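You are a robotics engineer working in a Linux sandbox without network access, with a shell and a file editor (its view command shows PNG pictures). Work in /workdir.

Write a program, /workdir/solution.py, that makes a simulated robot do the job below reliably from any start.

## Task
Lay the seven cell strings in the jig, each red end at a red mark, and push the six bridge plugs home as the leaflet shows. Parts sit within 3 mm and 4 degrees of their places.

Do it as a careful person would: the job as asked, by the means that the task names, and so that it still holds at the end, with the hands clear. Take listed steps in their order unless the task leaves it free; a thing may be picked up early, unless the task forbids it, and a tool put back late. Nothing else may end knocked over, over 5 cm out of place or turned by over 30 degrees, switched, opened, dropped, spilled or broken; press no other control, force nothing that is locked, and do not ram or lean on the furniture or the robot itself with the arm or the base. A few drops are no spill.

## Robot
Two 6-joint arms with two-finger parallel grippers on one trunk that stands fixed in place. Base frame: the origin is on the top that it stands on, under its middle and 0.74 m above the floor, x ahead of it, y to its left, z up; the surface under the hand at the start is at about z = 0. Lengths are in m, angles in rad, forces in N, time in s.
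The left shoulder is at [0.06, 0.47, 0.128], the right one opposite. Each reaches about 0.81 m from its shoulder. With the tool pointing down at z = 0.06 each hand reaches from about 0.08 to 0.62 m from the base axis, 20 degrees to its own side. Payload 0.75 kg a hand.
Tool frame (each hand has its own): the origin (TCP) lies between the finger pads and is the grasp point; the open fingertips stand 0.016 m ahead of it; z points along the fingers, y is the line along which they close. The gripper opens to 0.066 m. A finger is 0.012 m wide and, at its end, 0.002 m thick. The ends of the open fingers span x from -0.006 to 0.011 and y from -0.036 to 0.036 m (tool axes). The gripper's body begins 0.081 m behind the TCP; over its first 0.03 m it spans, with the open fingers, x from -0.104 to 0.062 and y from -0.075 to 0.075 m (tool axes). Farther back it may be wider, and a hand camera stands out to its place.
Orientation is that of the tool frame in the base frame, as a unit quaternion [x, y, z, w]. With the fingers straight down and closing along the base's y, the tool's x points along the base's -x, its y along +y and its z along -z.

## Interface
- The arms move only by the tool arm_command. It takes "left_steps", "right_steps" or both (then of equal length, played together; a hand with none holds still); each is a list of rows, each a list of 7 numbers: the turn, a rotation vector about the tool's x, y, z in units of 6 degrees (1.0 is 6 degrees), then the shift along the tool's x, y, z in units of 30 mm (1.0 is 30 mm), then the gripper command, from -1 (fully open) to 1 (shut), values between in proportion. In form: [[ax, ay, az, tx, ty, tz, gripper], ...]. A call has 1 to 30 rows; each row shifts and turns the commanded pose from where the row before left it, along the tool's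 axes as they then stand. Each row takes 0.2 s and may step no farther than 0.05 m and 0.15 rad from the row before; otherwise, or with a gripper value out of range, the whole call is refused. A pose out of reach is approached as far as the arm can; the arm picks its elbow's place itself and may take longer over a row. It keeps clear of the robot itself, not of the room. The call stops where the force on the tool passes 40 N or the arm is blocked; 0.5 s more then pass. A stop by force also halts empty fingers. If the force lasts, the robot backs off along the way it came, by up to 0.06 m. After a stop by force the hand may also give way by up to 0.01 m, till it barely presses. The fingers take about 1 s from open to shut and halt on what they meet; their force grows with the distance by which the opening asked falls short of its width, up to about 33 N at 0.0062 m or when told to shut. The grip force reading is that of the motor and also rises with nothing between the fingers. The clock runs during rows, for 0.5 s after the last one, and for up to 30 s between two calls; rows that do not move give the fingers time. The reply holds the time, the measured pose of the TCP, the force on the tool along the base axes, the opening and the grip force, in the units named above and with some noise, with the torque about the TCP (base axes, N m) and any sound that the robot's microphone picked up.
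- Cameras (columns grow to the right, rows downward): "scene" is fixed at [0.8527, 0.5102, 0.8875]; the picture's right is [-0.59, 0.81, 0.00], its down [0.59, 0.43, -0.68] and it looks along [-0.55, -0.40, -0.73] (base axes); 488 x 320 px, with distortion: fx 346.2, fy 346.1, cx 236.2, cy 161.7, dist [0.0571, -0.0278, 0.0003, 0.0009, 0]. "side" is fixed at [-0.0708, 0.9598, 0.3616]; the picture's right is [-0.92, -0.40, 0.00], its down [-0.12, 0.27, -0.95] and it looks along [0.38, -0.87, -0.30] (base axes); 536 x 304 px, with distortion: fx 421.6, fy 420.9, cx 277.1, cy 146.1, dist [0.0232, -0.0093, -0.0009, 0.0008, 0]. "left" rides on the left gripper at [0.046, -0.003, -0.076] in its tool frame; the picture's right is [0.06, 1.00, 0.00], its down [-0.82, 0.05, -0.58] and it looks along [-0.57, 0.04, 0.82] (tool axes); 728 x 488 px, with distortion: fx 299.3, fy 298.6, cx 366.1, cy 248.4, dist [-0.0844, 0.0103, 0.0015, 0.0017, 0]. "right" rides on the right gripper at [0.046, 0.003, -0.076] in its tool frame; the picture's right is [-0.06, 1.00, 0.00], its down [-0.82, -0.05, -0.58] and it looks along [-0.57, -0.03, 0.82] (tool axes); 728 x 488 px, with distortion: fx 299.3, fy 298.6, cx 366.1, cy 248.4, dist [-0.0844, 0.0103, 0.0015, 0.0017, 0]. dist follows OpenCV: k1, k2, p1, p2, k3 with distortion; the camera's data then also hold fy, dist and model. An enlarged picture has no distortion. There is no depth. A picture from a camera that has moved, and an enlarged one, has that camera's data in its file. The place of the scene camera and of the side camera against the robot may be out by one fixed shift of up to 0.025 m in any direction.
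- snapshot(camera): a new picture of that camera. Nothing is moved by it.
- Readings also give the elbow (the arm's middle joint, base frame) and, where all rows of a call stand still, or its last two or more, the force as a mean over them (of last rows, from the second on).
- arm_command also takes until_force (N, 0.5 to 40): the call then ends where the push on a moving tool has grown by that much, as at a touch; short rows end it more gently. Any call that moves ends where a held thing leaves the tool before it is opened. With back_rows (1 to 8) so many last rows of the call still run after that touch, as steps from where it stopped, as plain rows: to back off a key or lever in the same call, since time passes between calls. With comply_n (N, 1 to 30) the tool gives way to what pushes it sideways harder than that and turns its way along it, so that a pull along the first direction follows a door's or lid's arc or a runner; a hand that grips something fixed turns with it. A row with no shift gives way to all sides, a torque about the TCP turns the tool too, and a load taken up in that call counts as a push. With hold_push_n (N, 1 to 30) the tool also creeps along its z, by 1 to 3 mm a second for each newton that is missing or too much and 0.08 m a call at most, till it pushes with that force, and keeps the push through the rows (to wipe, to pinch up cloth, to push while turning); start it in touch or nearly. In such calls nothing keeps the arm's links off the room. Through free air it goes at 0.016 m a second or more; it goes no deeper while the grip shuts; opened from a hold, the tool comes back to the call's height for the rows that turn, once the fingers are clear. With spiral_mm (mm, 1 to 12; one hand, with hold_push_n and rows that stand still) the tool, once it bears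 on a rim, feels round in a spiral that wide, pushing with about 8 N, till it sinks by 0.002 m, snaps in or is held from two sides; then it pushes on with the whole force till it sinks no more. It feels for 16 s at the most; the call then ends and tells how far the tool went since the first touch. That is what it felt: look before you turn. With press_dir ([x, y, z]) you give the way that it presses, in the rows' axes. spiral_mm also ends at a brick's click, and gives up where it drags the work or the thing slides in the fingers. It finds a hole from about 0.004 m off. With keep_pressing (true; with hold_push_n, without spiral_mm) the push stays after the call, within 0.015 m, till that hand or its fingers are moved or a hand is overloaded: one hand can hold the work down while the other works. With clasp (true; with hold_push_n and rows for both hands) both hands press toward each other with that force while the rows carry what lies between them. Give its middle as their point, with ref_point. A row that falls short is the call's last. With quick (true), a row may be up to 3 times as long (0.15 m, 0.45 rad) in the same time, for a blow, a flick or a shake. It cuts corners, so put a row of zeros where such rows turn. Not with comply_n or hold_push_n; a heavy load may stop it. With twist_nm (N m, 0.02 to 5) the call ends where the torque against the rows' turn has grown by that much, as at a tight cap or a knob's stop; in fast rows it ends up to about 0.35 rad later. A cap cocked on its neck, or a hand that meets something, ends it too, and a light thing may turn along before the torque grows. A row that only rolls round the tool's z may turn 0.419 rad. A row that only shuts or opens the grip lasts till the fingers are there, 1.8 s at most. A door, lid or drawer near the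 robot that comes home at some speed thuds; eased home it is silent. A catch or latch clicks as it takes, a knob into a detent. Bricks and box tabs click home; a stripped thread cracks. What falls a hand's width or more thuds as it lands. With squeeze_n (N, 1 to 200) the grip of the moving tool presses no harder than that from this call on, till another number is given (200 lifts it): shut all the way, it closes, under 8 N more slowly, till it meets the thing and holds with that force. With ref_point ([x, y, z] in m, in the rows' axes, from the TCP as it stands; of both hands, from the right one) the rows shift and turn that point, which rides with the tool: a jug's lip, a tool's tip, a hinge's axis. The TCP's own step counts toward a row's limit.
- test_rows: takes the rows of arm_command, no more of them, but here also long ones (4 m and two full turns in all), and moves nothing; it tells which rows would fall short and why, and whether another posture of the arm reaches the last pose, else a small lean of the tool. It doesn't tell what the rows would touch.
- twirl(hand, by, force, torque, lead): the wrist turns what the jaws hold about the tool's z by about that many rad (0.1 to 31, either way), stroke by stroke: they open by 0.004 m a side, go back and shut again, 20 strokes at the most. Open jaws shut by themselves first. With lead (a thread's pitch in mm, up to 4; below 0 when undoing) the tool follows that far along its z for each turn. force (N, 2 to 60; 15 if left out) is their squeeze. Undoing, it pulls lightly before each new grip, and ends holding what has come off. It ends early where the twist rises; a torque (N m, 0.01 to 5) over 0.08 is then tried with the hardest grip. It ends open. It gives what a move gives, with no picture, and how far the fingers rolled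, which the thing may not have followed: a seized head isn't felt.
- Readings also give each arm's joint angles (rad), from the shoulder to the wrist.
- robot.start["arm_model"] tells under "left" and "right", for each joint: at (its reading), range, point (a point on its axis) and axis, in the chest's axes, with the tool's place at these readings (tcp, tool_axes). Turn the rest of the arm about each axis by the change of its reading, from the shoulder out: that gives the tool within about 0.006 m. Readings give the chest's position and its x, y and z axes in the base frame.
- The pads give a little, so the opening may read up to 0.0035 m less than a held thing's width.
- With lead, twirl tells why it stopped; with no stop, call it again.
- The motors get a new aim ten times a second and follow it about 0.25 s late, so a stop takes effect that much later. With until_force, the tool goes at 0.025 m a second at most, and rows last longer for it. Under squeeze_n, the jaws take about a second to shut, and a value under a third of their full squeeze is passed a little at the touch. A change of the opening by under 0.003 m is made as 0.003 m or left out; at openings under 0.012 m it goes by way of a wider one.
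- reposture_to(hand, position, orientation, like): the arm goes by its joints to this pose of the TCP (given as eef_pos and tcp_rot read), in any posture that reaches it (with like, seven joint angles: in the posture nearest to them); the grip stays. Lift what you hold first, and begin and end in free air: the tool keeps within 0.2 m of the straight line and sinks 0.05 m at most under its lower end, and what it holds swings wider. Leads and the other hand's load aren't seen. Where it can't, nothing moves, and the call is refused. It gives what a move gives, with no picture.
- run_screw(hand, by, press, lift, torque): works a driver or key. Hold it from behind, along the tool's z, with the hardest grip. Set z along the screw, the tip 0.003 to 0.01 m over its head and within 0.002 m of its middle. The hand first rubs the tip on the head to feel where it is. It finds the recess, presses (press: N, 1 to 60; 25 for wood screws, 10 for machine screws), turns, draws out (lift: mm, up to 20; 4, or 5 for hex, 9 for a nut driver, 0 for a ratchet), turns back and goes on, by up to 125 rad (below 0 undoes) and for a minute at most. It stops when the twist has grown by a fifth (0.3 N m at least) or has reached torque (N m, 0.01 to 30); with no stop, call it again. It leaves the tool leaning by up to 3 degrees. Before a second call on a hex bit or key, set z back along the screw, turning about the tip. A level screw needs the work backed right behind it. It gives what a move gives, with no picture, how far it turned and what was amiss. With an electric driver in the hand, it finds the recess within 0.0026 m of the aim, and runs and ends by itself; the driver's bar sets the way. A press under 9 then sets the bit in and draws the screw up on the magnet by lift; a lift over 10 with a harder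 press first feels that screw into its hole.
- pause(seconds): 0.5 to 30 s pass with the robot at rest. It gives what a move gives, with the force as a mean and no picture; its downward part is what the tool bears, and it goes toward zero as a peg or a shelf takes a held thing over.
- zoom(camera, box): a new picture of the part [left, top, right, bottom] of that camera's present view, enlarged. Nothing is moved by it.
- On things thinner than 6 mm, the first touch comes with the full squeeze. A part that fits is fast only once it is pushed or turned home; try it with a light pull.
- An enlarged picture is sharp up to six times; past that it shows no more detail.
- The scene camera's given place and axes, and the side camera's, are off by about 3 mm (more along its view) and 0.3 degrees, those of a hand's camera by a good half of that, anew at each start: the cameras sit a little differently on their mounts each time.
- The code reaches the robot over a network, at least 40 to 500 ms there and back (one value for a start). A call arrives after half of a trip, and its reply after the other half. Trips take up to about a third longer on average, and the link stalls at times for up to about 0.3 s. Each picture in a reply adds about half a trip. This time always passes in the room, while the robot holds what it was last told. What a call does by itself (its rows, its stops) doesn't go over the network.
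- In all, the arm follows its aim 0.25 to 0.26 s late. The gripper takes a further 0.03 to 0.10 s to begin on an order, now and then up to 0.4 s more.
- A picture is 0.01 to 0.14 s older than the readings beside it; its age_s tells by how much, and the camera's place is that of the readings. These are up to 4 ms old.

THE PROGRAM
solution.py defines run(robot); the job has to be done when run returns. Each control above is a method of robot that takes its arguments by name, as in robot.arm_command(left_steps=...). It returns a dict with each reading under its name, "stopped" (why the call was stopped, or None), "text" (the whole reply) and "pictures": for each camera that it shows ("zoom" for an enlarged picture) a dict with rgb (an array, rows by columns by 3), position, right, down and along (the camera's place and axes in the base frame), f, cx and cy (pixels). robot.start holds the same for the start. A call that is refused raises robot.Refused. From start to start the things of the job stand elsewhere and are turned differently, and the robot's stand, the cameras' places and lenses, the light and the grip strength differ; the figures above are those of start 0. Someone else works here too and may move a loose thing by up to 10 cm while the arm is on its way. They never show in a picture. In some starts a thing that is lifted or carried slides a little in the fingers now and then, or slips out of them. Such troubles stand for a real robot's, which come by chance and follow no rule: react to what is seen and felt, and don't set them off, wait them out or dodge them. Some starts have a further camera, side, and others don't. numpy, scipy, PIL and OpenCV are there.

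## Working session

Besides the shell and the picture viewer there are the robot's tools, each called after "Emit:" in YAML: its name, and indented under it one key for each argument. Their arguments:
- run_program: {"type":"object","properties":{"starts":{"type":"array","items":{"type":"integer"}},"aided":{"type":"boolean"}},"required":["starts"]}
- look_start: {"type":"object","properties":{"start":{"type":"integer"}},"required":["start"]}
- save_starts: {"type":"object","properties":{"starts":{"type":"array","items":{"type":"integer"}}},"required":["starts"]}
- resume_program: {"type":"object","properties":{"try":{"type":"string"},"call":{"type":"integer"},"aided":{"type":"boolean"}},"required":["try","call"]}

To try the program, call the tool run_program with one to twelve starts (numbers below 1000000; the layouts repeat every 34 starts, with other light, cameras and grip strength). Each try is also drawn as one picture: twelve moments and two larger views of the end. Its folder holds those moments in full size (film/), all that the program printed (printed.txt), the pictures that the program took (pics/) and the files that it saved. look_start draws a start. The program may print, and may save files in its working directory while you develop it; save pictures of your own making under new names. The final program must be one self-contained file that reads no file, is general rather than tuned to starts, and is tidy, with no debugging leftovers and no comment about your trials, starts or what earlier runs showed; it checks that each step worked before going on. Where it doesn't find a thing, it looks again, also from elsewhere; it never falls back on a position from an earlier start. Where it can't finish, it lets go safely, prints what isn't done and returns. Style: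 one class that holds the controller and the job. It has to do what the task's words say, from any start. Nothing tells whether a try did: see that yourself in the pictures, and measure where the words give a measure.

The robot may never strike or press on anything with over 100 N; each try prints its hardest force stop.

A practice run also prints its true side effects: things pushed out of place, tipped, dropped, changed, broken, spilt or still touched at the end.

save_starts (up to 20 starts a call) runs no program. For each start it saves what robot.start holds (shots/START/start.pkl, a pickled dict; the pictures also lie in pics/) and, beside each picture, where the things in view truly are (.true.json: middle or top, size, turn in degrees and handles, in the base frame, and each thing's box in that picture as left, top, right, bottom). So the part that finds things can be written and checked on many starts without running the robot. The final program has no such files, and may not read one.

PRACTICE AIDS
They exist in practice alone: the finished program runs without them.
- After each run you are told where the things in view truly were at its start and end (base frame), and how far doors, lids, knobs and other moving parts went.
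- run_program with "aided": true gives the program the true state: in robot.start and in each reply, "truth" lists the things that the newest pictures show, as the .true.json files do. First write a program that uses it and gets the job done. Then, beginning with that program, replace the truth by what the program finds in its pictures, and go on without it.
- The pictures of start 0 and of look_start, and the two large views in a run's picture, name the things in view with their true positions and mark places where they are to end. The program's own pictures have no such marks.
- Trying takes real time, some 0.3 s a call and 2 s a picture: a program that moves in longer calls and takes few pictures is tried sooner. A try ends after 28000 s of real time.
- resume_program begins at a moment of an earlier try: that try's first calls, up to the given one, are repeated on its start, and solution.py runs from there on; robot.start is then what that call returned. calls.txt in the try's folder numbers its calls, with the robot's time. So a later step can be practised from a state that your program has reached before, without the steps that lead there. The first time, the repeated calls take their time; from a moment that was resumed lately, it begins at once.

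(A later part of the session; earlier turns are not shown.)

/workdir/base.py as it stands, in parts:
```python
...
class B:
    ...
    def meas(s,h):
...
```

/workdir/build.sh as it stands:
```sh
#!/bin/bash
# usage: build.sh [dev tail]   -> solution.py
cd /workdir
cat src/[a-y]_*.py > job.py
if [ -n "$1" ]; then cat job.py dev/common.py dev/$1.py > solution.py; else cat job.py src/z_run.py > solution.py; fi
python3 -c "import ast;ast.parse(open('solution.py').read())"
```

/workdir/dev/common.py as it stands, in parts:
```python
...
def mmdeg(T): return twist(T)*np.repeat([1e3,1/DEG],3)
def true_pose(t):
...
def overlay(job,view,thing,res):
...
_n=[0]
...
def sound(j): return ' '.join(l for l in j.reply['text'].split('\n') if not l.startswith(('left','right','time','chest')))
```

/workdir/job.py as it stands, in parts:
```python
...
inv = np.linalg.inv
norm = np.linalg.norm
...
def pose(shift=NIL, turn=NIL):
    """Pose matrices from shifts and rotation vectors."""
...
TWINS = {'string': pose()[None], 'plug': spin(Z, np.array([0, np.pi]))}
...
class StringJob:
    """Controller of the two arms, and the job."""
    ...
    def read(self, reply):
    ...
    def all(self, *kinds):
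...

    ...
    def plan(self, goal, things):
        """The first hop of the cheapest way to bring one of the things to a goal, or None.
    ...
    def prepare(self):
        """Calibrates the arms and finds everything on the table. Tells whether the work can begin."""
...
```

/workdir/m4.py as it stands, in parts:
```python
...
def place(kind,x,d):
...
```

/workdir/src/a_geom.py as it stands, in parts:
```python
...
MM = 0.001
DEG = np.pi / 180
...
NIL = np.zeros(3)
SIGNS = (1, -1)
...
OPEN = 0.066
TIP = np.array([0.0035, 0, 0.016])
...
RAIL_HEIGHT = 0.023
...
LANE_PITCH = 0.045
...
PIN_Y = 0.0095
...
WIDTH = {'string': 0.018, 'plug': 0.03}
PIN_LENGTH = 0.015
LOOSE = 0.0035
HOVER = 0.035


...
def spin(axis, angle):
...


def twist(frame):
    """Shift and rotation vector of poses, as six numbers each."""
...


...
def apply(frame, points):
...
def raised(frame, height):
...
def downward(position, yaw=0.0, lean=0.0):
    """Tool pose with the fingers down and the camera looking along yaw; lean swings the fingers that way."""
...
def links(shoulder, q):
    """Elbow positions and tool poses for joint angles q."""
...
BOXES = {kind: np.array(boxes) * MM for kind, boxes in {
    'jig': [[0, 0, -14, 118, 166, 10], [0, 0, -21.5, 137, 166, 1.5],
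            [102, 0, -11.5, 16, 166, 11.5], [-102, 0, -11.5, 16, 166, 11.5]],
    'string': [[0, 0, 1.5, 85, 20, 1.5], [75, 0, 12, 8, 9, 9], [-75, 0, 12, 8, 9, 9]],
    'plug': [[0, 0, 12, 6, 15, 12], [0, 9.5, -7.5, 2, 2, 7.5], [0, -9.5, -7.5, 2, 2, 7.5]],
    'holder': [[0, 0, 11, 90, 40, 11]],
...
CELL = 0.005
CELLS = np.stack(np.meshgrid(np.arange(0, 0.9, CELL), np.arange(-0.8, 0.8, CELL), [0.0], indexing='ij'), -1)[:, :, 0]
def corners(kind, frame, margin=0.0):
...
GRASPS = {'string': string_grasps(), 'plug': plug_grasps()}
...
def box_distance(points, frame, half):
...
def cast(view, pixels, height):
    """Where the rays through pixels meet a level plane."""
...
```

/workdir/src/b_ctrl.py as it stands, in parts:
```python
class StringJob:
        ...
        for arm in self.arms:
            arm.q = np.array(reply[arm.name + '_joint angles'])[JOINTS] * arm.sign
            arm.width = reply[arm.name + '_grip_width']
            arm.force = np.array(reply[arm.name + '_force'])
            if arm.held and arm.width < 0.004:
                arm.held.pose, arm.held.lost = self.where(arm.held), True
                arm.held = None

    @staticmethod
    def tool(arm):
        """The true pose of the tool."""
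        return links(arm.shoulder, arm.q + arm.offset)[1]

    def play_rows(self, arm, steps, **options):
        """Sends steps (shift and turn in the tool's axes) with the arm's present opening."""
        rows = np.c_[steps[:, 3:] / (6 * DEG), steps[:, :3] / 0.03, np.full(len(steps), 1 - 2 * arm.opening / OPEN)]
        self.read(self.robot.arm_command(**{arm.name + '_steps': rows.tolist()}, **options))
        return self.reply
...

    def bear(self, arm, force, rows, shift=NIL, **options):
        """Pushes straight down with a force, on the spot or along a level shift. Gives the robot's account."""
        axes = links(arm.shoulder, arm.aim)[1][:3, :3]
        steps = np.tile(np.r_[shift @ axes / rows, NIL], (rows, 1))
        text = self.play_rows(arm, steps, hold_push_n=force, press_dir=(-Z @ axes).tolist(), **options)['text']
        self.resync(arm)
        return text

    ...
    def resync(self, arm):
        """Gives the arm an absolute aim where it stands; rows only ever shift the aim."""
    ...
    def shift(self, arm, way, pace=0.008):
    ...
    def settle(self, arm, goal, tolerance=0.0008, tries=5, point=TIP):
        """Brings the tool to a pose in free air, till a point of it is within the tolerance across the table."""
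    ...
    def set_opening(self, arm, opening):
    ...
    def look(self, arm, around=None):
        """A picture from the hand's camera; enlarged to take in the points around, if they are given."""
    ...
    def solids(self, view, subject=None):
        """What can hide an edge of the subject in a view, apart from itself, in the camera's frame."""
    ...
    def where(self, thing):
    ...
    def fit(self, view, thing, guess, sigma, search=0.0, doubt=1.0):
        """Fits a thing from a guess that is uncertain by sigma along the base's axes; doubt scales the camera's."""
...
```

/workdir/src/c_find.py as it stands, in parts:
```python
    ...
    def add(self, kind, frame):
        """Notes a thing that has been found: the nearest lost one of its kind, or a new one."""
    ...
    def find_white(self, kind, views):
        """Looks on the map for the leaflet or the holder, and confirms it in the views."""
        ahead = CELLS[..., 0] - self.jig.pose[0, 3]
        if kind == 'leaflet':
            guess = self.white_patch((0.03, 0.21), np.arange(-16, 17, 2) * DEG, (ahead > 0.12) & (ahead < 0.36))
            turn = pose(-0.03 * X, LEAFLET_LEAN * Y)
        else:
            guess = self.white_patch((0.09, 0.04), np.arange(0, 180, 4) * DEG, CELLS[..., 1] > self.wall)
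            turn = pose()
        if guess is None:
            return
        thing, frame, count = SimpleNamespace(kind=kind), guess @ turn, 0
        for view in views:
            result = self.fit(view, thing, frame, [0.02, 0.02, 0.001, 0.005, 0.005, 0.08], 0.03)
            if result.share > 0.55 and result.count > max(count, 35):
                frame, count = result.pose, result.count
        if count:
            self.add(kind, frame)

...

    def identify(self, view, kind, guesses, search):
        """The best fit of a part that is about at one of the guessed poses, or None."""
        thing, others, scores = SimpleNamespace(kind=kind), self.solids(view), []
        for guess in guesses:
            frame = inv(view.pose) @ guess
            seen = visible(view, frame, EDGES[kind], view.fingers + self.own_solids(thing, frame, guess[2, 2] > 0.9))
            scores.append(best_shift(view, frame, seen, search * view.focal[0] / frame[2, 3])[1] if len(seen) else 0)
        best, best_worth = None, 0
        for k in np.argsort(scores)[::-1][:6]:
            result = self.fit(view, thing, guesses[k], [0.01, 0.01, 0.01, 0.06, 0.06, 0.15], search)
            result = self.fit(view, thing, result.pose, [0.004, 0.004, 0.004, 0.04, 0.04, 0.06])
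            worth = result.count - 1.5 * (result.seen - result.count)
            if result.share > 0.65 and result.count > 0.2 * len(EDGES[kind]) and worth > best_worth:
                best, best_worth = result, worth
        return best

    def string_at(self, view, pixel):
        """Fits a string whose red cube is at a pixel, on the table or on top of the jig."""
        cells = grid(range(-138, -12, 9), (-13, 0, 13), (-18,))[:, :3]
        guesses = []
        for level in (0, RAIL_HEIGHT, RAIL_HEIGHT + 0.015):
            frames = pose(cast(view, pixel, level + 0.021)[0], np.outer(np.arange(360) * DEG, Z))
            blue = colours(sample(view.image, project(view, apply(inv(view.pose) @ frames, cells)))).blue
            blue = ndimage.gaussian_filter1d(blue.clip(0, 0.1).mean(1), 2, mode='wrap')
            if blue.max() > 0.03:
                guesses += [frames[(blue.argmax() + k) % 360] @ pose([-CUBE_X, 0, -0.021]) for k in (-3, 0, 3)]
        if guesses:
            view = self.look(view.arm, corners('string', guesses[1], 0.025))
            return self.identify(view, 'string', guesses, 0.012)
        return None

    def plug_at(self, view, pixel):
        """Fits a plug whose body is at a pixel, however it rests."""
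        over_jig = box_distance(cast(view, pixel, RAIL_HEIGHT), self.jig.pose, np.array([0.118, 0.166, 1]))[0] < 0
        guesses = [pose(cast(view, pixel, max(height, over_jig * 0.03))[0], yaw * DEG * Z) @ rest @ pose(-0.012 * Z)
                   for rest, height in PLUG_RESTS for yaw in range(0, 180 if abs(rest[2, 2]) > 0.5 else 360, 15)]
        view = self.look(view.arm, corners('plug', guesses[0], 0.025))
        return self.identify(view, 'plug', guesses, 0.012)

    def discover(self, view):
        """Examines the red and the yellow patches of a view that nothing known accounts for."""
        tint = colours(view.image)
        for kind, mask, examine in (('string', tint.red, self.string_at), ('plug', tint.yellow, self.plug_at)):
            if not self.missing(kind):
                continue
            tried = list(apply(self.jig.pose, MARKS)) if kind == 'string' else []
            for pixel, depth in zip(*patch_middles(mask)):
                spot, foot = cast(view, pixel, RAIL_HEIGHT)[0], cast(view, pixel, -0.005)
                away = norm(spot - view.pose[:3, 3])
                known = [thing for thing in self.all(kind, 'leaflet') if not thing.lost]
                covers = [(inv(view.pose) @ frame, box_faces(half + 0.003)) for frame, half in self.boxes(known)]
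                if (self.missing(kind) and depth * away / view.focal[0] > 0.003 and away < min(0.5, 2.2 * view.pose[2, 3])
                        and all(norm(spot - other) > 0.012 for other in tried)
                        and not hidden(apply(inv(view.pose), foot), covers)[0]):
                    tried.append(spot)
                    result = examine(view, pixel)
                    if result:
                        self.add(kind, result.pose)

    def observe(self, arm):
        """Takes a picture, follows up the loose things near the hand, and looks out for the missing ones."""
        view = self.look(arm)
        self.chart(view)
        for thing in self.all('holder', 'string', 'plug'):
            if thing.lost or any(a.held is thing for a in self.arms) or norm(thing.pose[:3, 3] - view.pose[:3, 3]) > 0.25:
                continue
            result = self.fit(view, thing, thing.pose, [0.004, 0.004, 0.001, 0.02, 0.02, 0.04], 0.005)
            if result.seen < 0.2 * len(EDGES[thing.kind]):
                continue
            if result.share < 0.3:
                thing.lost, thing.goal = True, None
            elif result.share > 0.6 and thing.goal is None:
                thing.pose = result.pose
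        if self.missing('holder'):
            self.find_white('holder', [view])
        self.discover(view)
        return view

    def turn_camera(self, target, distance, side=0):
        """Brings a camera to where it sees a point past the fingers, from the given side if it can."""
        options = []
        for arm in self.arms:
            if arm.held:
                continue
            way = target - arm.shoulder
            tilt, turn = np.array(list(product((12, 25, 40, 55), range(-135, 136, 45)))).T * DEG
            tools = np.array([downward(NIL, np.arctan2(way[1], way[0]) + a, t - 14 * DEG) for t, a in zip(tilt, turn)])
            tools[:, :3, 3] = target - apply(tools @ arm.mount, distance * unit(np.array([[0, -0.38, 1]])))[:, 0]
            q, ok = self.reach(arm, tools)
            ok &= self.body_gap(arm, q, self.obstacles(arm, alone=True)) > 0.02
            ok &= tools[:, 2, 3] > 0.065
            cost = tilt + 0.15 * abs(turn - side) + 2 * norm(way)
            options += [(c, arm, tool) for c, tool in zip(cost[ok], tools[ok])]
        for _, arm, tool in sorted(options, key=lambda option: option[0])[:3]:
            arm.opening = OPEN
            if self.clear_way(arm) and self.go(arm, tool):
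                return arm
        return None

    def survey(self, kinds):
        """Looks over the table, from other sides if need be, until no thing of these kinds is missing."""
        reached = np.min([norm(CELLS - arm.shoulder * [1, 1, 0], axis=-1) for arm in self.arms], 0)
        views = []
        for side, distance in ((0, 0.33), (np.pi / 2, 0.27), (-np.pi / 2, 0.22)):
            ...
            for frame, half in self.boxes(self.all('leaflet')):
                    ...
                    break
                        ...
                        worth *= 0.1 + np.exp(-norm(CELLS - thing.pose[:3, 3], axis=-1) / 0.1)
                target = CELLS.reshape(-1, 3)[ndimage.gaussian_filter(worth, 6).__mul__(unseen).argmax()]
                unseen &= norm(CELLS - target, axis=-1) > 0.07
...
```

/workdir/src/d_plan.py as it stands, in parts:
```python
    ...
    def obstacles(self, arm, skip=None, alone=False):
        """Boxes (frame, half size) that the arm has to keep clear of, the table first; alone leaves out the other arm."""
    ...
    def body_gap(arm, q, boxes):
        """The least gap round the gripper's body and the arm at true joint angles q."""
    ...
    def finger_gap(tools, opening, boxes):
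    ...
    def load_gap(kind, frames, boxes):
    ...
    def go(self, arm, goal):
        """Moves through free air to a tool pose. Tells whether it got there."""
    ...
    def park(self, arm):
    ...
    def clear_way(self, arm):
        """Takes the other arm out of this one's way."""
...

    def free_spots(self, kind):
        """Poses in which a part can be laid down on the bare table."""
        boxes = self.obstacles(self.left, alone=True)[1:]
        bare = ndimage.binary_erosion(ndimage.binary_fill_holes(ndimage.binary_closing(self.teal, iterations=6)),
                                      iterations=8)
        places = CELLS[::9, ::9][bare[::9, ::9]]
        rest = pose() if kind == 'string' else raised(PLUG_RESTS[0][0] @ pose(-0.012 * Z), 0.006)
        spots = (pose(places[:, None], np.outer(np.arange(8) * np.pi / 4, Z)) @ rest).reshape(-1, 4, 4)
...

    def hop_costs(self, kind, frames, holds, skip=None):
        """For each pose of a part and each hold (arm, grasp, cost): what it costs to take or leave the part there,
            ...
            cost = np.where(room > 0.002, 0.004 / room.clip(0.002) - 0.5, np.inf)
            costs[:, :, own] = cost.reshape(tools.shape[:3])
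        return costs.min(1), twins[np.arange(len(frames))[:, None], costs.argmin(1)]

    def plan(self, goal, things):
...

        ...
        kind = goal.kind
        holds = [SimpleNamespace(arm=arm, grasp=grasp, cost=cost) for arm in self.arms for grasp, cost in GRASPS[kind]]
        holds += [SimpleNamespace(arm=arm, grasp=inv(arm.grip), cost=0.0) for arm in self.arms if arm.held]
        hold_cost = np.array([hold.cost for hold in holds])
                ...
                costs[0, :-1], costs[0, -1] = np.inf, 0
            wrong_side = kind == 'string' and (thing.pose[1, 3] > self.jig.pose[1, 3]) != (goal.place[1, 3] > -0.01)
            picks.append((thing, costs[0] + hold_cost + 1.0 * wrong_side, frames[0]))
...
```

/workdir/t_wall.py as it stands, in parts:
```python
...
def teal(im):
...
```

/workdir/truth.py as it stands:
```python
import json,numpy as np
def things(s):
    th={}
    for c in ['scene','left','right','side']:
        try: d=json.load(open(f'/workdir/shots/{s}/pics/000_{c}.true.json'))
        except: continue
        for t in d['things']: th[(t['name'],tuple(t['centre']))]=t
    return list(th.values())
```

Emit:
run_program:
  starts: [0,1]

```text
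start 0: the program ran to its end; ended at 129 s after 78 calls; force stops 0; side effects: none; picture: runs/016_start0/film.png
truly, at the start (base frame, m): short cell string middle [0.404, 0.492, 0.011], turned 143.0 degrees; short cell string middle [0.35, 0.364, 0.011], turned 88.0 degrees; short cell string middle [0.358, 0.286, 0.011], turned 94.0 degrees; short cell string middle [0.285, 0.222, 0.011], turned -88.0 degrees; short cell string middle [0.207, -0.203, 0.011], turned 74.0 degrees; short cell string middle [0.293, -0.29, 0.011], turned -89.0 degrees; short cell string middle [0.235, -0.409, 0.011], turned 70.0 degrees; bridge plug middle [0.359, -0.219, 0.006], turned -102.0 degrees; bridge plug middle [0.543, -0.194, 0.006], turned 47.0 degrees; bridge plug middle [0.425, -0.326, 0.027], turned -91.0 degrees; bridge plug middle [0.615, -0.195, 0.006], turned -132.0 degrees; bridge plug middle [0.384, -0.364, 0.006], turned 81.0 degrees; bridge plug middle [0.554, -0.34, 0.006], turned 109.0 degrees; leaflet middle [0.571, 0.127, 0.133], turned -91.0 degrees; bridge plug holder middle [0.447, -0.326, 0.011], turned -91.0 degrees
truly, at the end (base frame, m): short cell string middle [0.404, 0.492, 0.011], turned 143.0 degrees; short cell string middle [0.35, 0.364, 0.011], turned 88.0 degrees; short cell string middle [0.358, 0.286, 0.011], turned 94.0 degrees; short cell string middle [0.285, 0.222, 0.011], turned -88.0 degrees; short cell string middle [0.207, -0.203, 0.011], turned 74.0 degrees; short cell string middle [0.293, -0.29, 0.011], turned -89.0 degrees; short cell string middle [0.235, -0.409, 0.011], turned 70.0 degrees; bridge plug middle [0.359, -0.219, 0.006], turned -102.0 degrees; bridge plug middle [0.543, -0.194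, 0.006], turned 47.0 degrees; bridge plug middle [0.425, -0.326, 0.027], turned -91.0 degrees; bridge plug middle [0.615, -0.195, 0.006], turned -132.0 degrees; bridge plug middle [0.384, -0.364, 0.006], turned 81.0 degrees; bridge plug middle [0.554, -0.34, 0.006], turned 109.0 degrees; bridge plug holder middle [0.447, -0.326, 0.011], turned -91.0 degrees
True cpu 13 pics 42 {'jig': 1, 'string': 7, 'plug': 6, 'holder': 1, 'leaflet': 1} lost 0 wall -0.599

start 1: the program ran to its end; ended at 135 s after 69 calls; force stops 0; side effects: none; picture: runs/016_start1/film.png
truly, at the start (base frame, m): short cell string middle [0.323, 0.459, 0.011], turned 88.0 degrees; short cell string middle [0.314, 0.376, 0.011], turned 96.0 degrees; short cell string middle [0.235, 0.296, 0.011], turned 88.0 degrees; short cell string middle [0.194, 0.222, 0.011], turned -87.0 degrees; short cell string middle [0.279, -0.216, 0.011], turned 96.0 degrees; short cell string middle [0.262, -0.32, 0.011], turned -96.0 degrees; short cell string middle [0.262, -0.488, 0.011], turned -141.0 degrees; bridge plug middle [0.422, -0.277, 0.027], turned -89.0 degrees; bridge plug middle [0.566, -0.222, 0.006], turned -86.0 degrees; bridge plug middle [0.423, -0.339, 0.027], turned -89.0 degrees; bridge plug middle [0.494, -0.189, 0.006], turned -131.0 degrees; bridge plug middle [0.425, -0.401, 0.027], turned -89.0 degrees; bridge plug middle [0.606, -0.293, 0.006], turned 167.0 degrees; leaflet middle [0.57, 0.183, 0.133], turned -89.0 degrees; bridge plug holder middle [0.445, -0.339, 0.011], turned -89.0 degrees
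truly, at the end (base frame, m): short cell string middle [0.323, 0.459, 0.011], turned 88.0 degrees; short cell string middle [0.314, 0.376, 0.011], turned 96.0 degrees; short cell string middle [0.235, 0.296, 0.011], turned 88.0 degrees; short cell string middle [0.194, 0.222, 0.011], turned -87.0 degrees; short cell string middle [0.279, -0.216, 0.011], turned 96.0 degrees; short cell string middle [0.262, -0.32, 0.011], turned -96.0 degrees; short cell string middle [0.262, -0.488, 0.011], turned -141.0 degrees; bridge plug middle [0.422, -0.277, 0.027], turned -89.0 degrees; bridge plug middle [0.566, -0.222, 0.006], turned -86.0 degrees; bridge plug middle [0.423, -0.339, 0.027], turned -89.0 degrees; bridge plug middle [0.494, -0.189, 0.006], turned -131.0 degrees; bridge plug middle [0.425, -0.401, 0.027], turned -89.0 degrees; bridge plug middle [0.606, -0.293, 0.006], turned 167.0 degrees; bridge plug holder middle [0.445, -0.339, 0.011], turned -89.0 degrees
True cpu 11 pics 38 {'jig': 1, 'string': 7, 'plug': 6, 'holder': 1, 'leaflet': 1} lost 0 wall -0.602
```

```bash
cd /workdir && cat > t_cmp.py <<'EOF'
import sys
from job import *
exec(open('dev/common.py').read())
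from truth import things
np.set_printoptions(precision=1)
def load(run):
    d,V,_=pickle.load(open(f'runs/{run}/state.pkl','rb')); j=StringJob.__new__(StringJob); j.__dict__.update(d); return j,V
def compare(run):
    j,V=load(run); s=int(run.split('start')[1])%34; out=[]
    for t in things(s):
        k,T=true_pose(t); c=j.all(k)
        if not c: out.append(f'{k} MISSING'); continue
        tw=TWINS.get(k,TWINS['plug'] if k=='holder' else TWINS['string'])
        th=min(c,key=lambda x:norm(x.pose[:3,3]-T[:3,3])); e=min((mmdeg(inv(T)@th.pose@w) for w in tw),key=lambda e:norm(e[3:]))
        out.append(f'{k[:2]} {np.round((th.pose[:3,3]-T[:3,3])*1e3).astype(int)}{np.round(e[3:]).astype(int)}')
    print(run,' '.join(out))
if __name__=='__main__':
    for r in sys.argv[1:]: compare(r)
EOF
python3 t_cmp.py 016_start0 016_start1; cat > t_plan.py <<'EOF'
from t_cmp import *
for run in sys.argv[1:]:
    j,V=load(run)
    for g in j.goals:
        for step in range(4):
            t0=time.time(); th=[t for t in j.all(g.kind) if t.goal is None]; h=j.plan(g,th)
            if h is None: print(g.name,'NO PLAN',[t.pose[:3,3]*1e3 for t in th]); break
            lean=np.degrees(np.arctan2(h.grasp[0,2],-h.grasp[2,2]))
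            print(g.name,h.arm.name,h.source[:3,3]*1e3,'->',h.target[:3,3]*1e3,'lean',round(lean),'cost',round(h.cost,2),h.stop and h.stop.name,round(time.time()-t0,1),'s')
            h.thing.pose=h.target
            if h.stop is g: h.thing.goal=g; break
EOF
python3 t_plan.py 016_start0 016_start1
```

```text
016_start0 st [ 6 -1 -1][0 0 0] st [ 5 -2 -1][ 0 -1 -1] st [ 5 -1  0][ 0  0 -1] st [ 5 -1  0][0 0 0] st [ 3 -3  0][ 0  0 -1] st [ 3 -4  0][ 0  0 -1] st [ 2 -3  0][-1  0 -1] pl [ 4 -4 -3][-1  0 -1] pl [ 2 -9  1][0 2 0] pl [ 5 -5 -3][0 0 0] pl [ 2 -7 -1][0 0 0] pl [ 1 -3  4][0 0 1] pl [ 0 -4  4][-1 -1  0] le [ 7 -3  2][0 1 0] ho [  9 -12  -3][ 0  0 -1]
016_start1 st [0 1 2][0 0 1] st [1 1 2][0 0 0] st [-1  0  1][0 0 1] st [ 0 -2  1][0 0 0] st [ 7 -2  0][0 0 0] st [ 8 -2  0][0 0 0] st [ 6 -7  0][-1  1  1] pl [11 -2 -4][-2  0 -1] pl [ 8 -3 -3][0 2 0] pl [10 -1 -2][0 1 1] pl [6 0 0][ 1 -1 -1] pl [ 9 -2 -1][0 0 1] pl [ 8 -1 -4][ 1 -1  1] le [5 0 3][0 1 0] ho [ 9 -1  1][0 0 1]
the string of lane 1 right [ 210.2 -206.5    0.2] -> [ 313.1 -135.7   18.2] lean 0 cost 0.17 the string of lane 1 0.1 s
the string of lane 3 right [ 295.8 -293.8    0.7] -> [313.4 -45.7  18.2] lean 0 cost 0.17 the string of lane 3 0.1 s
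the string of lane 5 left [363.  284.5   0.5] -> [313.7  44.3  18.2] lean 0 cost 0.17 the string of lane 5 0.1 s
the string of lane 7 left [290.1 220.6   0.4] -> [314.  134.3  18.2] lean 0 cost 0.17 the string of lane 7 0.1 s
the string of lane 2 right [ 237.3 -412.     0.7] -> [313.3 -90.7  18.2] lean 0 cost 0.17 the string of lane 2 0.1 s
the string of lane 4 left [355.2 362.5  -0.5] -> [313.6  -0.7  18.2] lean 0 cost 0.17 the string of lane 4 0.1 s
the string of lane 6 left [410.  490.7  -0.3] -> [313.9  89.3  18.2] lean 0 cost 0.17 the string of lane 6 0.0 s
bridge plug 1 right [ 430.4 -331.    19.6] -> [417.3 -68.5  26.7] lean 35 cost 0.05 bridge plug 1 0.1 s
bridge plug 2 right [ 367.8 -223.9    3.2] -> [417.6  21.5  26.7] lean 55 cost 1.13 bridge plug 2 0.1 s
bridge plug 3 right [ 380.8 -366.1   10.3] -> [171.5 226.5   6. ] lean 140 cost 2.95 None 3.5 s
bridge plug 3 left [171.5 226.5   6. ] -> [417.9 111.5  26.7] lean 50 cost 0.5 bridge plug 3 0.1 s
bridge plug 4 right [ 549.7 -345.3   10.1] -> [135. -92.   6.] lean 90 cost 2.26 None 3.2 s
bridge plug 4 right [135. -92.   6.] -> [ 209.2 -112.9   26.7] lean 50 cost 0.2 bridge plug 4 0.1 s
bridge plug 5 right [ 541.5 -199.9    7.2] -> [135. -92.   6.] lean 70 cost 2.61 None 3.3 s
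bridge plug 5 right [135. -92.   6.] -> [209.5 -22.9  26.7] lean 50 cost 0.5 bridge plug 5 0.1 s
bridge plug 6 NO PLAN [array([ 620.7, -205.1,    5.3])]
the string of lane 1 right [ 269.8 -321.9    0.4] -> [ 313.2 -133.3   18.5] lean 0 cost 0.17 the string of lane 1 0.1 s
the string of lane 3 right [ 285.8 -218.     0.6] -> [312.2 -43.3  18.5] lean 0 cost 0.17 the string of lane 3 0.1 s
the string of lane 5 left [193.6 219.9   1.1] -> [311.3  46.7  18.5] lean 0 cost 0.17 the string of lane 5 0.1 s
the string of lane 7 left [314.7 376.9   2.7] -> [310.3 136.6  18.5] lean 0 cost 0.17 the string of lane 7 0.1 s
the string of lane 2 right [ 268.4 -494.8    0.1] -> [312.7 -88.3  18.5] lean 0 cost 0.17 the string of lane 2 0.1 s
the string of lane 4 left [322.7 460.4   2.3] -> [311.7   1.7  18.5] lean 0 cost 0.17 the string of lane 4 0.1 s
the string of lane 6 left [233.7 295.9   1.8] -> [310.8  91.6  18.5] lean 0 cost 0.17 the string of lane 6 0.0 s
bridge plug 1 right [ 434.2 -402.6   21.7] -> [416.5 -64.7  27. ] lean 20 cost 0.1 bridge plug 1 0.1 s
bridge plug 2 right [ 432.8 -340.4   20.4] -> [415.5  25.3  27. ] lean 20 cost 0.19 bridge plug 2 0.1 s
bridge plug 3 right [ 612.7 -298.4    1.9] -> [171.5 226.5   6. ] lean 140 cost 2.94 None 3.2 s
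bridge plug 3 left [171.5 226.5   6. ] -> [414.5 115.3  27. ] lean 50 cost 0.5 bridge plug 3 0.1 s
bridge plug 4 right [ 432.8 -278.8   18.4] -> [ 209. -112.   27.] lean 35 cost 0.3 bridge plug 4 0.1 s
bridge plug 5 right [ 578.  -225.2    3. ] -> [208. -22.  27.] lean 55 cost 0.74 bridge plug 5 0.1 s
bridge plug 6 right [ 503.2 -192.4    5.6] -> [98.5 91.5  6. ] lean 90 cost 2.5 None 2.6 s
bridge plug 6 left [98.5 91.5  6. ] -> [207.  68.  27.] lean 50 cost 0.38 bridge plug 6 0.0 s
```

```bash
cd /workdir && python3 - <<'EOF'
s=open('src/c_find.py').read()
s=s.replace('''    def identify(self, view, kind, guesses, search):
        """The best fit of a part that is about at one of the guessed poses, or None."""
        thing, others, scores = SimpleNamespace(kind=kind), self.solids(view), []
''','''    def over_jig(self, point):
        return box_distance(point, self.jig.pose, np.array([0.122, 0.17, 1])) < 0

    def rested(self, view, kind, frame):
        """Moves a fitted pose along the line of sight onto the table or the holder, if it is nearly there."""
        low = np.sort(corners(kind, frame)[:8, 2])[:4].mean() if kind != 'leaflet' else frame[2, 3]
        level = HOLDER_HEIGHT if kind == 'plug' and frame[2, 2] > 0.9 else 0
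        if abs(low - level) > 0.007 or self.over_jig(frame[:3, 3]):
            return frame
        ray = frame[:3, 3] - view.pose[:3, 3]
        return pose(ray * (level - low) / ray[2]) @ frame

    def identify(self, view, thing, guesses, search):
        """The best fit of a part that is about at one of the guessed poses, or None."""
        kind, scores = thing.kind, []
''')
s=s.replace("self.identify(view, 'string', guesses, 0.012)","self.identify(view, SimpleNamespace(kind='string'), guesses, 0.012)").replace("self.identify(view, 'plug', guesses, 0.012)","self.identify(view, SimpleNamespace(kind='plug'), guesses, 0.012)")
s=s.replace('''        over_jig = box_distance(cast(view, pixel, RAIL_HEIGHT), self.jig.pose, np.array([0.118, 0.166, 1]))[0] < 0
''','''        over_jig = self.over_jig(cast(view, pixel, RAIL_HEIGHT)[0])
''')
s=s.replace('''                        self.add(kind, result.pose)''','''                        self.add(kind, self.rested(view, kind, result.pose))''')
s=s.replace('''                thing.pose = result.pose
''','''                thing.pose = self.rested(view, thing.kind, result.pose)
''')
s=s.replace("frame, count = result.pose, result.count","frame, count = self.rested(view, kind, result.pose), result.count")
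s=s.replace('''    def turn_camera(self, target, distance, side=0):
        """Brings a camera to where it sees a point past the fingers, from the given side if it can."""''','''    def turn_camera(self, target, distance, side=0.0, slant=0.0):
        """Brings a camera to where it sees a point past the fingers, if it can from that side and at that slant."""''')
s=s.replace('''            ok &= self.body_gap(arm, q, self.obstacles(arm, alone=True)) > 0.02
            ok &= tools[:, 2, 3] > 0.065
            cost = tilt + 0.15 * abs(turn - side) + 2 * norm(way)''','''            boxes = self.obstacles(arm, alone=True)
            ok &= np.minimum(self.body_gap(arm, q, boxes), self.finger_gap(tools, OPEN, boxes)) > 0.015
            cost = abs(tilt - slant) + 0.15 * abs(turn - side) + 2 * norm(way)''')
s=s.replace("ndimage.gaussian_filter(worth, 6).__mul__(unseen).argmax()","(ndimage.gaussian_filter(worth, 6) * unseen).argmax()")
open('src/c_find.py','w').write(s)

s=open('src/a_geom.py').read()
s=s.replace("LOOSE = 0.0035\n","LOOSE = 0.0035\nHOLDER_HEIGHT = 0.022\n")
open('src/a_geom.py','w').write(s)

s=open('src/b_ctrl.py').read()
a=s.index("    def bear(self"); b=s.index("    @staticmethod\n    def timed")
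s=s[:a]+'''    def bear(self, arm, force, still_rows, shift=NIL, **options):
        """Pushes straight down with a force, then keeps it up along a level shift. Gives the robot's account."""
        axes = links(arm.shoulder, arm.aim)[1][:3, :3]
        count = int(np.ceil(norm(shift) / 0.005))
        steps = np.array([np.zeros(6)] * still_rows + [np.r_[shift @ axes / max(count, 1), NIL]] * count)
        text = self.play_rows(arm, steps, hold_push_n=force, press_dir=(-Z @ axes).tolist(), **options)['text']
        self.resync(arm)
        return text

'''+s[b:]
open('src/b_ctrl.py','w').write(s)

s=open('src/d_plan.py').read()
s=s.replace('''        bare = ndimage.binary_erosion(ndimage.binary_fill_holes(ndimage.binary_closing(self.teal, iterations=6)),
                                      iterations=8)
        places = CELLS[::9, ::9][bare[::9, ::9]]
''','''        places = CELLS[::9, ::9][self.table()[::9, ::9]]
''')
s=s.replace('''    def free_spots(self, kind):''','''    def table(self):
        """The cells of the map that lie well inside the table's edges."""
        return ndimage.binary_erosion(ndimage.binary_fill_holes(ndimage.binary_closing(self.teal, iterations=6)),
                                      iterations=8)

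    def holds(self, kind):
        return [SimpleNamespace(arm=arm, grasp=grasp, cost=cost) for arm in self.arms for grasp, cost in GRASPS[kind]]

    def free_spots(self, kind):''')
s=s.replace("        holds = [SimpleNamespace(arm=arm, grasp=grasp, cost=cost) for arm in self.arms for grasp, cost in GRASPS[kind]]\n        holds +=","        holds = self.holds(kind)\n        holds +=")
s=s.replace('''            costs[:, :, own] = cost.reshape(tools.shape[:3])''','''            strain = 3 * (0.76 + tools[..., 2, 2]).clip(0) + 6 * (norm(tools[..., :3, 3] - arm.shoulder, axis=-1) - 0.56).clip(0)
            costs[:, :, own] = cost.reshape(tools.shape[:3]) + strain''')
s=s.replace("(goal.place[1, 3] > -0.01)","(goal.place[1, 3] > -LANE_PITCH / 2)")
s+='''    def touches(self, thing, point, way=NIL):
        """The best arm and tool pose for putting the shut fingertips on a point of a thing and taking it along a way."""
        options = []
        for arm in self.arms:
            yaw, lean = np.array(list(product(range(0, 360, 30), (0, 15, -15, 30, 45)))).T * DEG
            tools = np.array([downward(point, a, b) @ pose(-TIP - 0.0048 * np.sign(b) * X) for a, b in zip(yaw, lean)])
            boxes = self.obstacles(arm, thing, alone=True)
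            room = np.min([self.room(arm, pose(k * way) @ tools, 0, boxes)[0] for k in (0, 0.5, 1)], 0)
            cost = 2 * abs(lean) + 0.3 * abs(np.sin(yaw)) - 100 * room + 3 * norm(point - arm.shoulder)
            options += [(c, arm, tool) for c, tool in zip(cost[room > 0.002], tools[room > 0.002])]
        return min(options, key=lambda option: option[0])[1:] if options else (None, None)

    def drags(self, things):
        """Ways (thing, shift) to slide one of the things to where it is easier to take, the best first."""
        options = []
        ways = np.array([length * spin(Z, a * DEG)[:3, 0] for length in (0.025, 0.05, 0.08) for a in range(0, 360, 20)])
        for thing in things:
            boxes = self.obstacles(self.left, thing, alone=True)[1:]
            gaps = np.array([self.load_gap(thing.kind, pose(k * ways) @ thing.pose, boxes) for k in np.linspace(0, 1, 9)])
            ends = pose(ways) @ thing.pose
            cell = np.round((ends[:, :2, 3] - CELLS[0, 0, :2]) / CELL).astype(int).clip(0, np.array(self.teal.shape) - 1)
            away = np.min([norm(ends[:, :3, 3] - arm.shoulder, axis=1) for arm in self.arms], 0)
            cost = (self.hop_costs(thing.kind, ends, self.holds(thing.kind), thing)[0].min(1).clip(None, 3)
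                    - 30 * gaps[-1] + 6 * norm(ways, axis=1) + 10 * (away - 0.5).clip(0) + ~self.table()[tuple(cell.T)]
                    + 400 * (np.minimum(gaps[0], 0.004) - gaps.min(0)).clip(0))
            options += [(c, thing, way) for c, way in zip(cost, ways)]
        return [option[1:] for option in sorted(options, key=lambda option: option[0])]

'''
open('src/d_plan.py','w').write(s)

s=open('src/e_work.py').read()
open('src/f_job.py','w').write(s+'''
    def fill(self, goal):
        """Works at a goal until a part has been seen to sit there. Tells whether one does."""
        searched = False
        for _ in range(14):
            held = [arm.held for arm in self.arms if arm.held]
            if not held and any(thing.lost for thing in self.things):
                self.find_lost()
            if any(thing.goal is goal for thing in self.things):
                return True
            occupant = self.occupant(goal)
            if not held and occupant and goal.kind == 'plug' and self.plugged(occupant, goal):
                self.push_home(occupant, goal)
                continue
            free = [thing for thing in self.all(goal.kind) if thing.goal is None and not thing.lost]
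            things = held or [thing for thing in free if thing is occupant] or [
                thing for thing in free if self.over_jig(thing.pose[:3, 3])] or free
            if not things:
                if searched:
                    break
                searched = True
                self.survey([goal.kind])
                continue
            hop = self.plan(goal, things)
            if hop is None:
                self.set_down() if held else self.drag(things)
            elif held or self.pick(hop):
                self.put(hop if held else self.plan(goal, [hop.thing]))
        self.set_down()
        return any(thing.goal is goal for thing in self.things)

    def inspect(self):
        """Looks at every part in the jig once more; those that don't sit right lose their goals."""
        for side in SIGNS:
            arm = self.turn_camera(apply(self.jig.pose, [0, side * 0.07, 0]), 0.27)
            doubtful = [thing for thing in self.things if thing.goal and side * (thing.goal.place[1, 3] + MM) > 0
                        and not (arm and self.sits(arm, thing, thing.goal, 0.004))]
            for thing in doubtful:
                self.examine(thing, thing.goal)

    def run(self):
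        try:
            if self.prepare():
                for _ in range(3):
                    for goal in self.goals:
                        self.fill(goal)
                    self.inspect()
                    if sum(thing.goal is not None for thing in self.things) == len(self.goals):
                        break
        except self.robot.Refused as refusal:
            print('The robot refused a move:', refusal)
        finally:
            self.set_down()
            for arm in self.arms:
                self.park(arm)
        undone = [goal.name for goal in self.goals if not any(thing.goal is goal for thing in self.things)]
        print('Not done: ' + ', '.join(undone) if undone else 'All strings are laid and all plugs are home.')
''')
EOF
cat > src/e_work.py <<'EOF'
    # ------------------------------------------------------------ handling

    def measure(self, arm, thing, margin=0.02):
        """An enlarged view of a thing and its fit there, or None in its place if the thing isn't as expected."""
        frame = self.where(thing)
        view = self.look(arm, corners(thing.kind, frame, margin))
        result = self.fit(view, thing, frame, np.repeat([0.003, 0.05], 3), 0.007)
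        result = self.fit(view, thing, result.pose, np.repeat([0.003, 0.05], 3))
        if result.share < 0.7 and arm.held is thing:
            pivot = self.tool(arm) @ pose(TIP - 0.004 * Z)
            guesses = pivot @ spin(Y, np.arange(-48, 49, 4) * DEG) @ inv(pivot) @ frame
            result = self.identify(view, thing, guesses, 0.012) or result
        if result.share < 0.55 or result.count < 20:
            return view, None
        if arm.held is thing:
            arm.grip = arm.mount @ result.frame
        return view, result

    def jig_in(self, view):
        """The jig's pose as a view shows it, which takes out what is left of the arm's error at that place."""
        result = self.fit(view, self.jig, self.jig.pose, np.full(6, 1e-4), 0.004)
        return result.pose if result.share > 0.6 and result.count > 15 else self.jig.pose

    def pick(self, hop):
        """Takes a part and lifts it. Tells whether it is in the hand."""
        arm, thing = hop.arm, hop.thing
        thing.pose, width = hop.source, WIDTH[thing.kind]
        arm.opening = width + 0.016
        if not (self.clear_way(arm) and self.go(arm, raised(thing.pose @ hop.grasp, HOVER))):
            return False
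        self.observe(arm)
        moved = twist(inv(hop.source) @ thing.pose)
        if thing.lost or norm(moved[:3]) > 0.025 or norm(moved[3:]) > 0.4:
            return False
        result = self.measure(arm, thing)[1]
        if result is None:
            thing.lost = True
            return False
        thing.pose = result.pose
        tool = thing.pose @ hop.grasp
        room, opening = self.room(arm, tool[None], width, self.obstacles(arm, thing))
        if room[0] < 0.0005:
            return False
        arm.opening = opening[0]
        if (self.settle(arm, raised(tool, 0.016)) and self.shift(arm, -0.016 * Z)
                and self.settle(arm, tool, 0.0015, 2) and self.set_opening(arm, 0)
                and abs(arm.width + 0.0012 - width) < 0.003):
            arm.held, arm.grip = thing, inv(self.tool(arm)) @ thing.pose
            self.shift(arm, HOVER * Z)
            if arm.held:
                self.measure(arm, thing)
            return arm.held is thing
        self.let_go(arm, opening[0])
        return False

    def let_go(self, arm, opening):
        """Opens the fingers and lifts them clear."""
        if arm.held:
            arm.held.pose, arm.held = self.where(arm.held), None
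        self.set_opening(arm, opening)
        self.shift(arm, 0.018 * Z)
        arm.opening = max(opening, 0.046)
        self.shift(arm, 0.022 * Z, 0.015)

    def put(self, hop):
        """Puts the held part where a hop takes it, and lets go once it is there."""
        if hop is None:
            return
        arm, thing, target = hop.arm, hop.thing, hop.target
        if not (self.clear_way(arm) and self.go(arm, raised(target, 0.022) @ inv(arm.grip))) or not arm.held:
            return
        view, result = self.measure(arm, thing, 0.03)
        jig = self.jig_in(view) if hop.stop else self.jig.pose
        target = jig @ inv(self.jig.pose) @ target
        room, opening = self.room(arm, (target @ inv(arm.grip))[None], WIDTH[thing.kind], self.obstacles(arm))
        if room[0] < 0 or (result is None and hop.stop):
            return self.set_down() if result is None else None
        if hop.stop is None:
            there = self.lower(arm, target)
        elif thing.kind == 'string':
            there = self.lay(arm, target)
        else:
            there = self.insert(arm, target)
        if not there or not arm.held:
            self.shift(arm, 0.025 * Z)
            return
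        self.let_go(arm, opening[0])
        if hop.stop and self.sits(arm, thing, hop.stop):
            thing.goal = hop.stop

    def lower(self, arm, target, height=0.005, points=NIL):
        """Lines the held part up over a pose and lowers it straight down until it bears lightly."""
        return (self.settle(arm, raised(target, height) @ inv(arm.grip), 0.0007, 6, apply(arm.grip, points))
                and self.shift(arm, (target - self.where(arm.held))[2, 3] * Z - 0.0007 * Z, 0.004))

    def lay(self, arm, target):
        """Sets the string's held end into its lane first, a little short of the rail, and slides it back to it."""
        end = np.sign(inv(arm.grip)[0, 3])
        pivot = pose(0.085 * end * X)
        entry = target @ pose(-0.0015 * end * X) @ pivot @ spin(Y, 1.2 * DEG * end) @ inv(pivot)
        return (self.lower(arm, entry, 0.008, np.outer([0.08, -0.03], end * X))
                and self.shift(arm, 0.002 * end * target[:3, 0]))

    def insert(self, arm, target):
        """Feels the plug's pins into their sockets. Tells whether they have sunk in."""
        thing, tips = arm.held, apply(arm.grip, np.outer(SIGNS, PIN_Y * Y) - PIN_LENGTH * Z)
        if not self.settle(arm, raised(target, PIN_LENGTH - LOOSE + 0.002) @ inv(arm.grip), 0.0009, 5, tips):
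            return False
        self.bear(arm, 10, 3, spiral_mm=4)
        if not arm.held:
            return False
        self.measure(arm, thing)
        miss = twist(inv(target) @ self.where(thing))
        return miss[2] < 0.005 and norm(miss[:2]) < 0.004 and norm(miss[3:]) < 0.2

    def plugged(self, thing, goal):
        """Whether a plug stands with its pins in a goal's sockets."""
        there = inv(self.jig.pose @ goal.place) @ thing.pose
        return there[2, 2] > 0.98 and abs(there[1, 1]) > 0.98 and norm(there[:2, 3]) < 0.004 and there[2, 3] < 0.01

    def sits(self, arm, thing, goal, height=0.0018):
        """Measures a part against the jig in one picture. Tells whether it sits at its goal."""
        view, result = self.measure(arm, thing, 0.03)
        if result is None:
            return False
        thing.pose = self.jig.pose @ inv(self.jig_in(view)) @ result.pose
        points = corners(thing.kind, pose())[:8:2]
        misses = abs(apply(inv(self.jig.pose @ goal.place) @ thing.pose @ TWINS[thing.kind], points) - points)
        return bool((misses < [0.0024, 0.0024, height]).all((1, 2)).any())

    def examine(self, thing, goal):
        """Looks at a part from close by and aslant, from two sides if need be, and notes whether it sits."""
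        thing.goal = None
        for side in (0, 1.5):
            arm = self.turn_camera(thing.pose[:3, 3], 0.15, side, 50 * DEG)
            if arm and self.sits(arm, thing, goal):
                thing.goal = goal
                return
        if arm:
            self.observe(arm)

    def push_home(self, thing, goal):
        """Presses a plug that stands in its sockets with the shut fingertips."""
        arm, tool = self.touches(thing, apply(self.jig.pose @ goal.place, (0.024 + LOOSE) * Z))
        if arm and self.clear_way(arm):
            arm.opening = 0
            if self.go(arm, raised(tool, 0.018)) and self.settle(arm, raised(tool, 0.003), 0.0012):
                for force in (24, 30):
                    if 'snap' in self.bear(arm, force, 10):
                        break
                self.shift(arm, 0.025 * Z)
                thing.pose = raised(thing.pose, RAIL_HEIGHT - thing.pose[2, 3])
        self.examine(thing, goal)

    def drag(self, things):
        """Slides a part that can't be taken where it is, with the shut fingertips on top of it."""
        def top(part):
            box = corners(part.kind, part.pose)[8:16] if part.kind == 'string' else corners(part.kind, part.pose)[:8]
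            return np.r_[box.mean(0)[:2], box[:, 2].max()]

        for thing, way in self.drags(things)[:25]:
            arm, tool = self.touches(thing, top(thing), way)
            if arm:
                break
        else:
            return
        before, arm.opening = top(thing), 0.046
        if not (self.clear_way(arm) and self.go(arm, raised(tool, HOVER))):
            return
        self.observe(arm)
        if thing.lost or norm(top(thing) - before) > 0.02:
            return
        self.set_opening(arm, 0)
        if self.settle(arm, pose(top(thing) - before + 0.003 * Z) @ tool, 0.0012):
            self.bear(arm, 4, 7, way)
            thing.pose = pose((self.tool(arm) - pose(top(thing) - before) @ tool)[:3, 3] * [1, 1, 0]) @ thing.pose
        self.shift(arm, HOVER * Z)
        self.set_opening(arm, OPEN)
        self.observe(arm)

    def set_down(self):
        """Lays whatever is in a hand on a free spot of the table, as nearly at rest as the grip allows."""
        for arm in self.arms:
            if not arm.held:
                continue
            thing, spots = arm.held, self.free_spots(arm.held.kind)[::8]
            here = self.where(thing)
            frames = pose(spots[:, :3, 3] * [1, 1, 0] - here[:3, 3] * [1, 1, 0]
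                          - corners(thing.kind, here)[:, 2].min() * Z) @ here
            frames = frames[self.room(arm, frames @ inv(arm.grip), WIDTH[thing.kind], self.obstacles(arm))[0] > 0.003]
            if len(frames):
                target = frames[norm(frames[:, :3, 3] - here[:3, 3], axis=1).argmin()]
                if self.go(arm, raised(target, 0.02) @ inv(arm.grip)) and arm.held:
                    self.lower(arm, target)
            self.let_go(arm, WIDTH[thing.kind] + 0.016)
            thing.lost = True

    def find_lost(self):
        """Looks for the things that aren't where they were, and forgets those that can't be found."""
        self.survey({thing.kind for thing in self.things if thing.lost})
        self.things = [thing for thing in self.things if not thing.lost]

EOF
cat > src/z_run.py <<'EOF'


def run(robot):
    StringJob(robot).run()
EOF
cat > dev/trace.py <<'EOF'
import traceback
def run(robot):
    np.set_printoptions(precision=1); j=StringJob(robot); F=open('trace.txt','w'); depth=[0]; stats=dict(); V=[]
    def log(*a): print(f"{j.reply.get('time',0):6.1f}",' '*depth[0],*a,file=F,flush=True)
    def P(T): return f"{T[:3,3]*1e3}"
    def wrap(name,before=None,after=None):
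        f=getattr(j,name)
        def g(*a,**k):
            if before: log(name,before(*a,**k)); stats[name]=stats.get(name,0)+1
            depth[0]+=1
            try: r=f(*a,**k)
            finally: depth[0]-=1
            if after:
                m=after(r,*a,**k)
                if m is not None: log(name,'->',m)
            return r
        setattr(j,name,g)
    def hop(h): return 'None' if h is None else f"{h.arm.name} {P(h.source)} > {P(h.target)} lean {np.degrees(np.arctan2(h.grasp[0,2],-h.grasp[2,2])):.0f} cost {h.cost:.2f} {h.stop and h.stop.name}"
    def save(name='state.pkl'):
        d={k:v for k,v in j.__dict__.items() if not callable(v)}; pickle.dump((d|dict(robot=None,reply=None),[],None),open(name,'wb'))
    def rel(t,g):
        return min((mmdeg(inv(j.jig.pose@g.place)@t.pose@w) for w in TWINS[t.kind]),key=lambda e:norm(e[3:]))
    last=[None]; look=j.look
    def logged(arm,around=None):
        v=look(arm,around); last[0]=v; v.n=len(V); V.append(0); return v
    j.look=logged
    def bad(v,t,r,tag):
        _n[0]+=1; cv2.imwrite(f'bad{_n[0]}_{tag}.jpg',overlay(j,v,t,r)); return f'bad{_n[0]}'
    def measured(r,arm,t,*a):
        v,res=r
        if res is None: return 'FAIL '+bad(v,t,SimpleNamespace(frame=inv(v.pose)@j.where(t),pose=j.where(t)),'measure')
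        return f"{res.share:.2f} {res.count} {mmdeg(inv(pre[0])@res.pose)}"+(' '+bad(v,t,res,'low') if res.share<.7 else '')
    pre=[None]; meas=j.measure
    def m2(arm,t,*a): pre[0]=j.where(t); return meas(arm,t,*a)
    j.measure=m2
    wrap('measure',None,measured)
    wrap('prepare',None,lambda r:(save('start.pkl'),r,{k:len(j.all(k)) for k in BOXES})[1:])
    wrap('fill',lambda g:'== '+g.name,lambda r,g:None if r else 'FAILED')
    wrap('plan',None,lambda r,*a:'NO PLAN' if r is None else None)
    wrap('pick',hop,lambda r,h:f"{r} w {h.arm.width}"); wrap('put',hop)
    wrap('go',None,lambda r,a,g:None if r else f'FAILED {a.name} {P(j.tool(a))} {P(g)}')
    wrap('play_rows',None,lambda r,a,*x,**k:(f"{k.get('hold_push_n','')} F {a.force} {sound(j)[:170]}") if r['stopped'] or 'heard' in r['text'] or 'hold_push_n' in k else None)
    wrap('settle',None,lambda r,a,g,*x:None if norm((j.tool(a)-g)[:3,3])<.0018 else f"{r} off {(j.tool(a)-g)[:3,3]*1e3}")
    wrap('lower',None,lambda r,a,g,*x:a.held and f"{mmdeg(inv(g)@j.where(a.held))}")
    wrap('lay',None,lambda r,a,g:a.held and f"{mmdeg(inv(g)@j.where(a.held))}")
    wrap('insert',None,lambda r,a,g:f"{r} {a.held and mmdeg(inv(g)@j.where(a.held))}")
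    wrap('sits',None,lambda r,a,t,g,*x:f"{r} {rel(t,g)}")
    wrap('add',None,lambda r,k,T:f"{k} {P(T)} z {T[2,:3]}")
    wrap('push_home',lambda t,g:''); wrap('examine',lambda t,g:g.name); wrap('drag',lambda ts:' '.join(P(t.pose) for t in ts)); wrap('inspect',lambda:'')
    wrap('find_lost',lambda:' '.join(t.kind+P(t.pose) for t in j.things if t.lost)); wrap('survey',lambda k:k)
    sd=j.set_down
    def sd2():
        if any(a.held for a in j.arms): log('SET DOWN'); stats['set_down']=stats.get('set_down',0)+1
        return sd()
    j.set_down=sd2
    try: j.run()
    finally: save(); print(stats,len(V),'pics')
EOF
./build.sh trace
```

```text
(no output)
```

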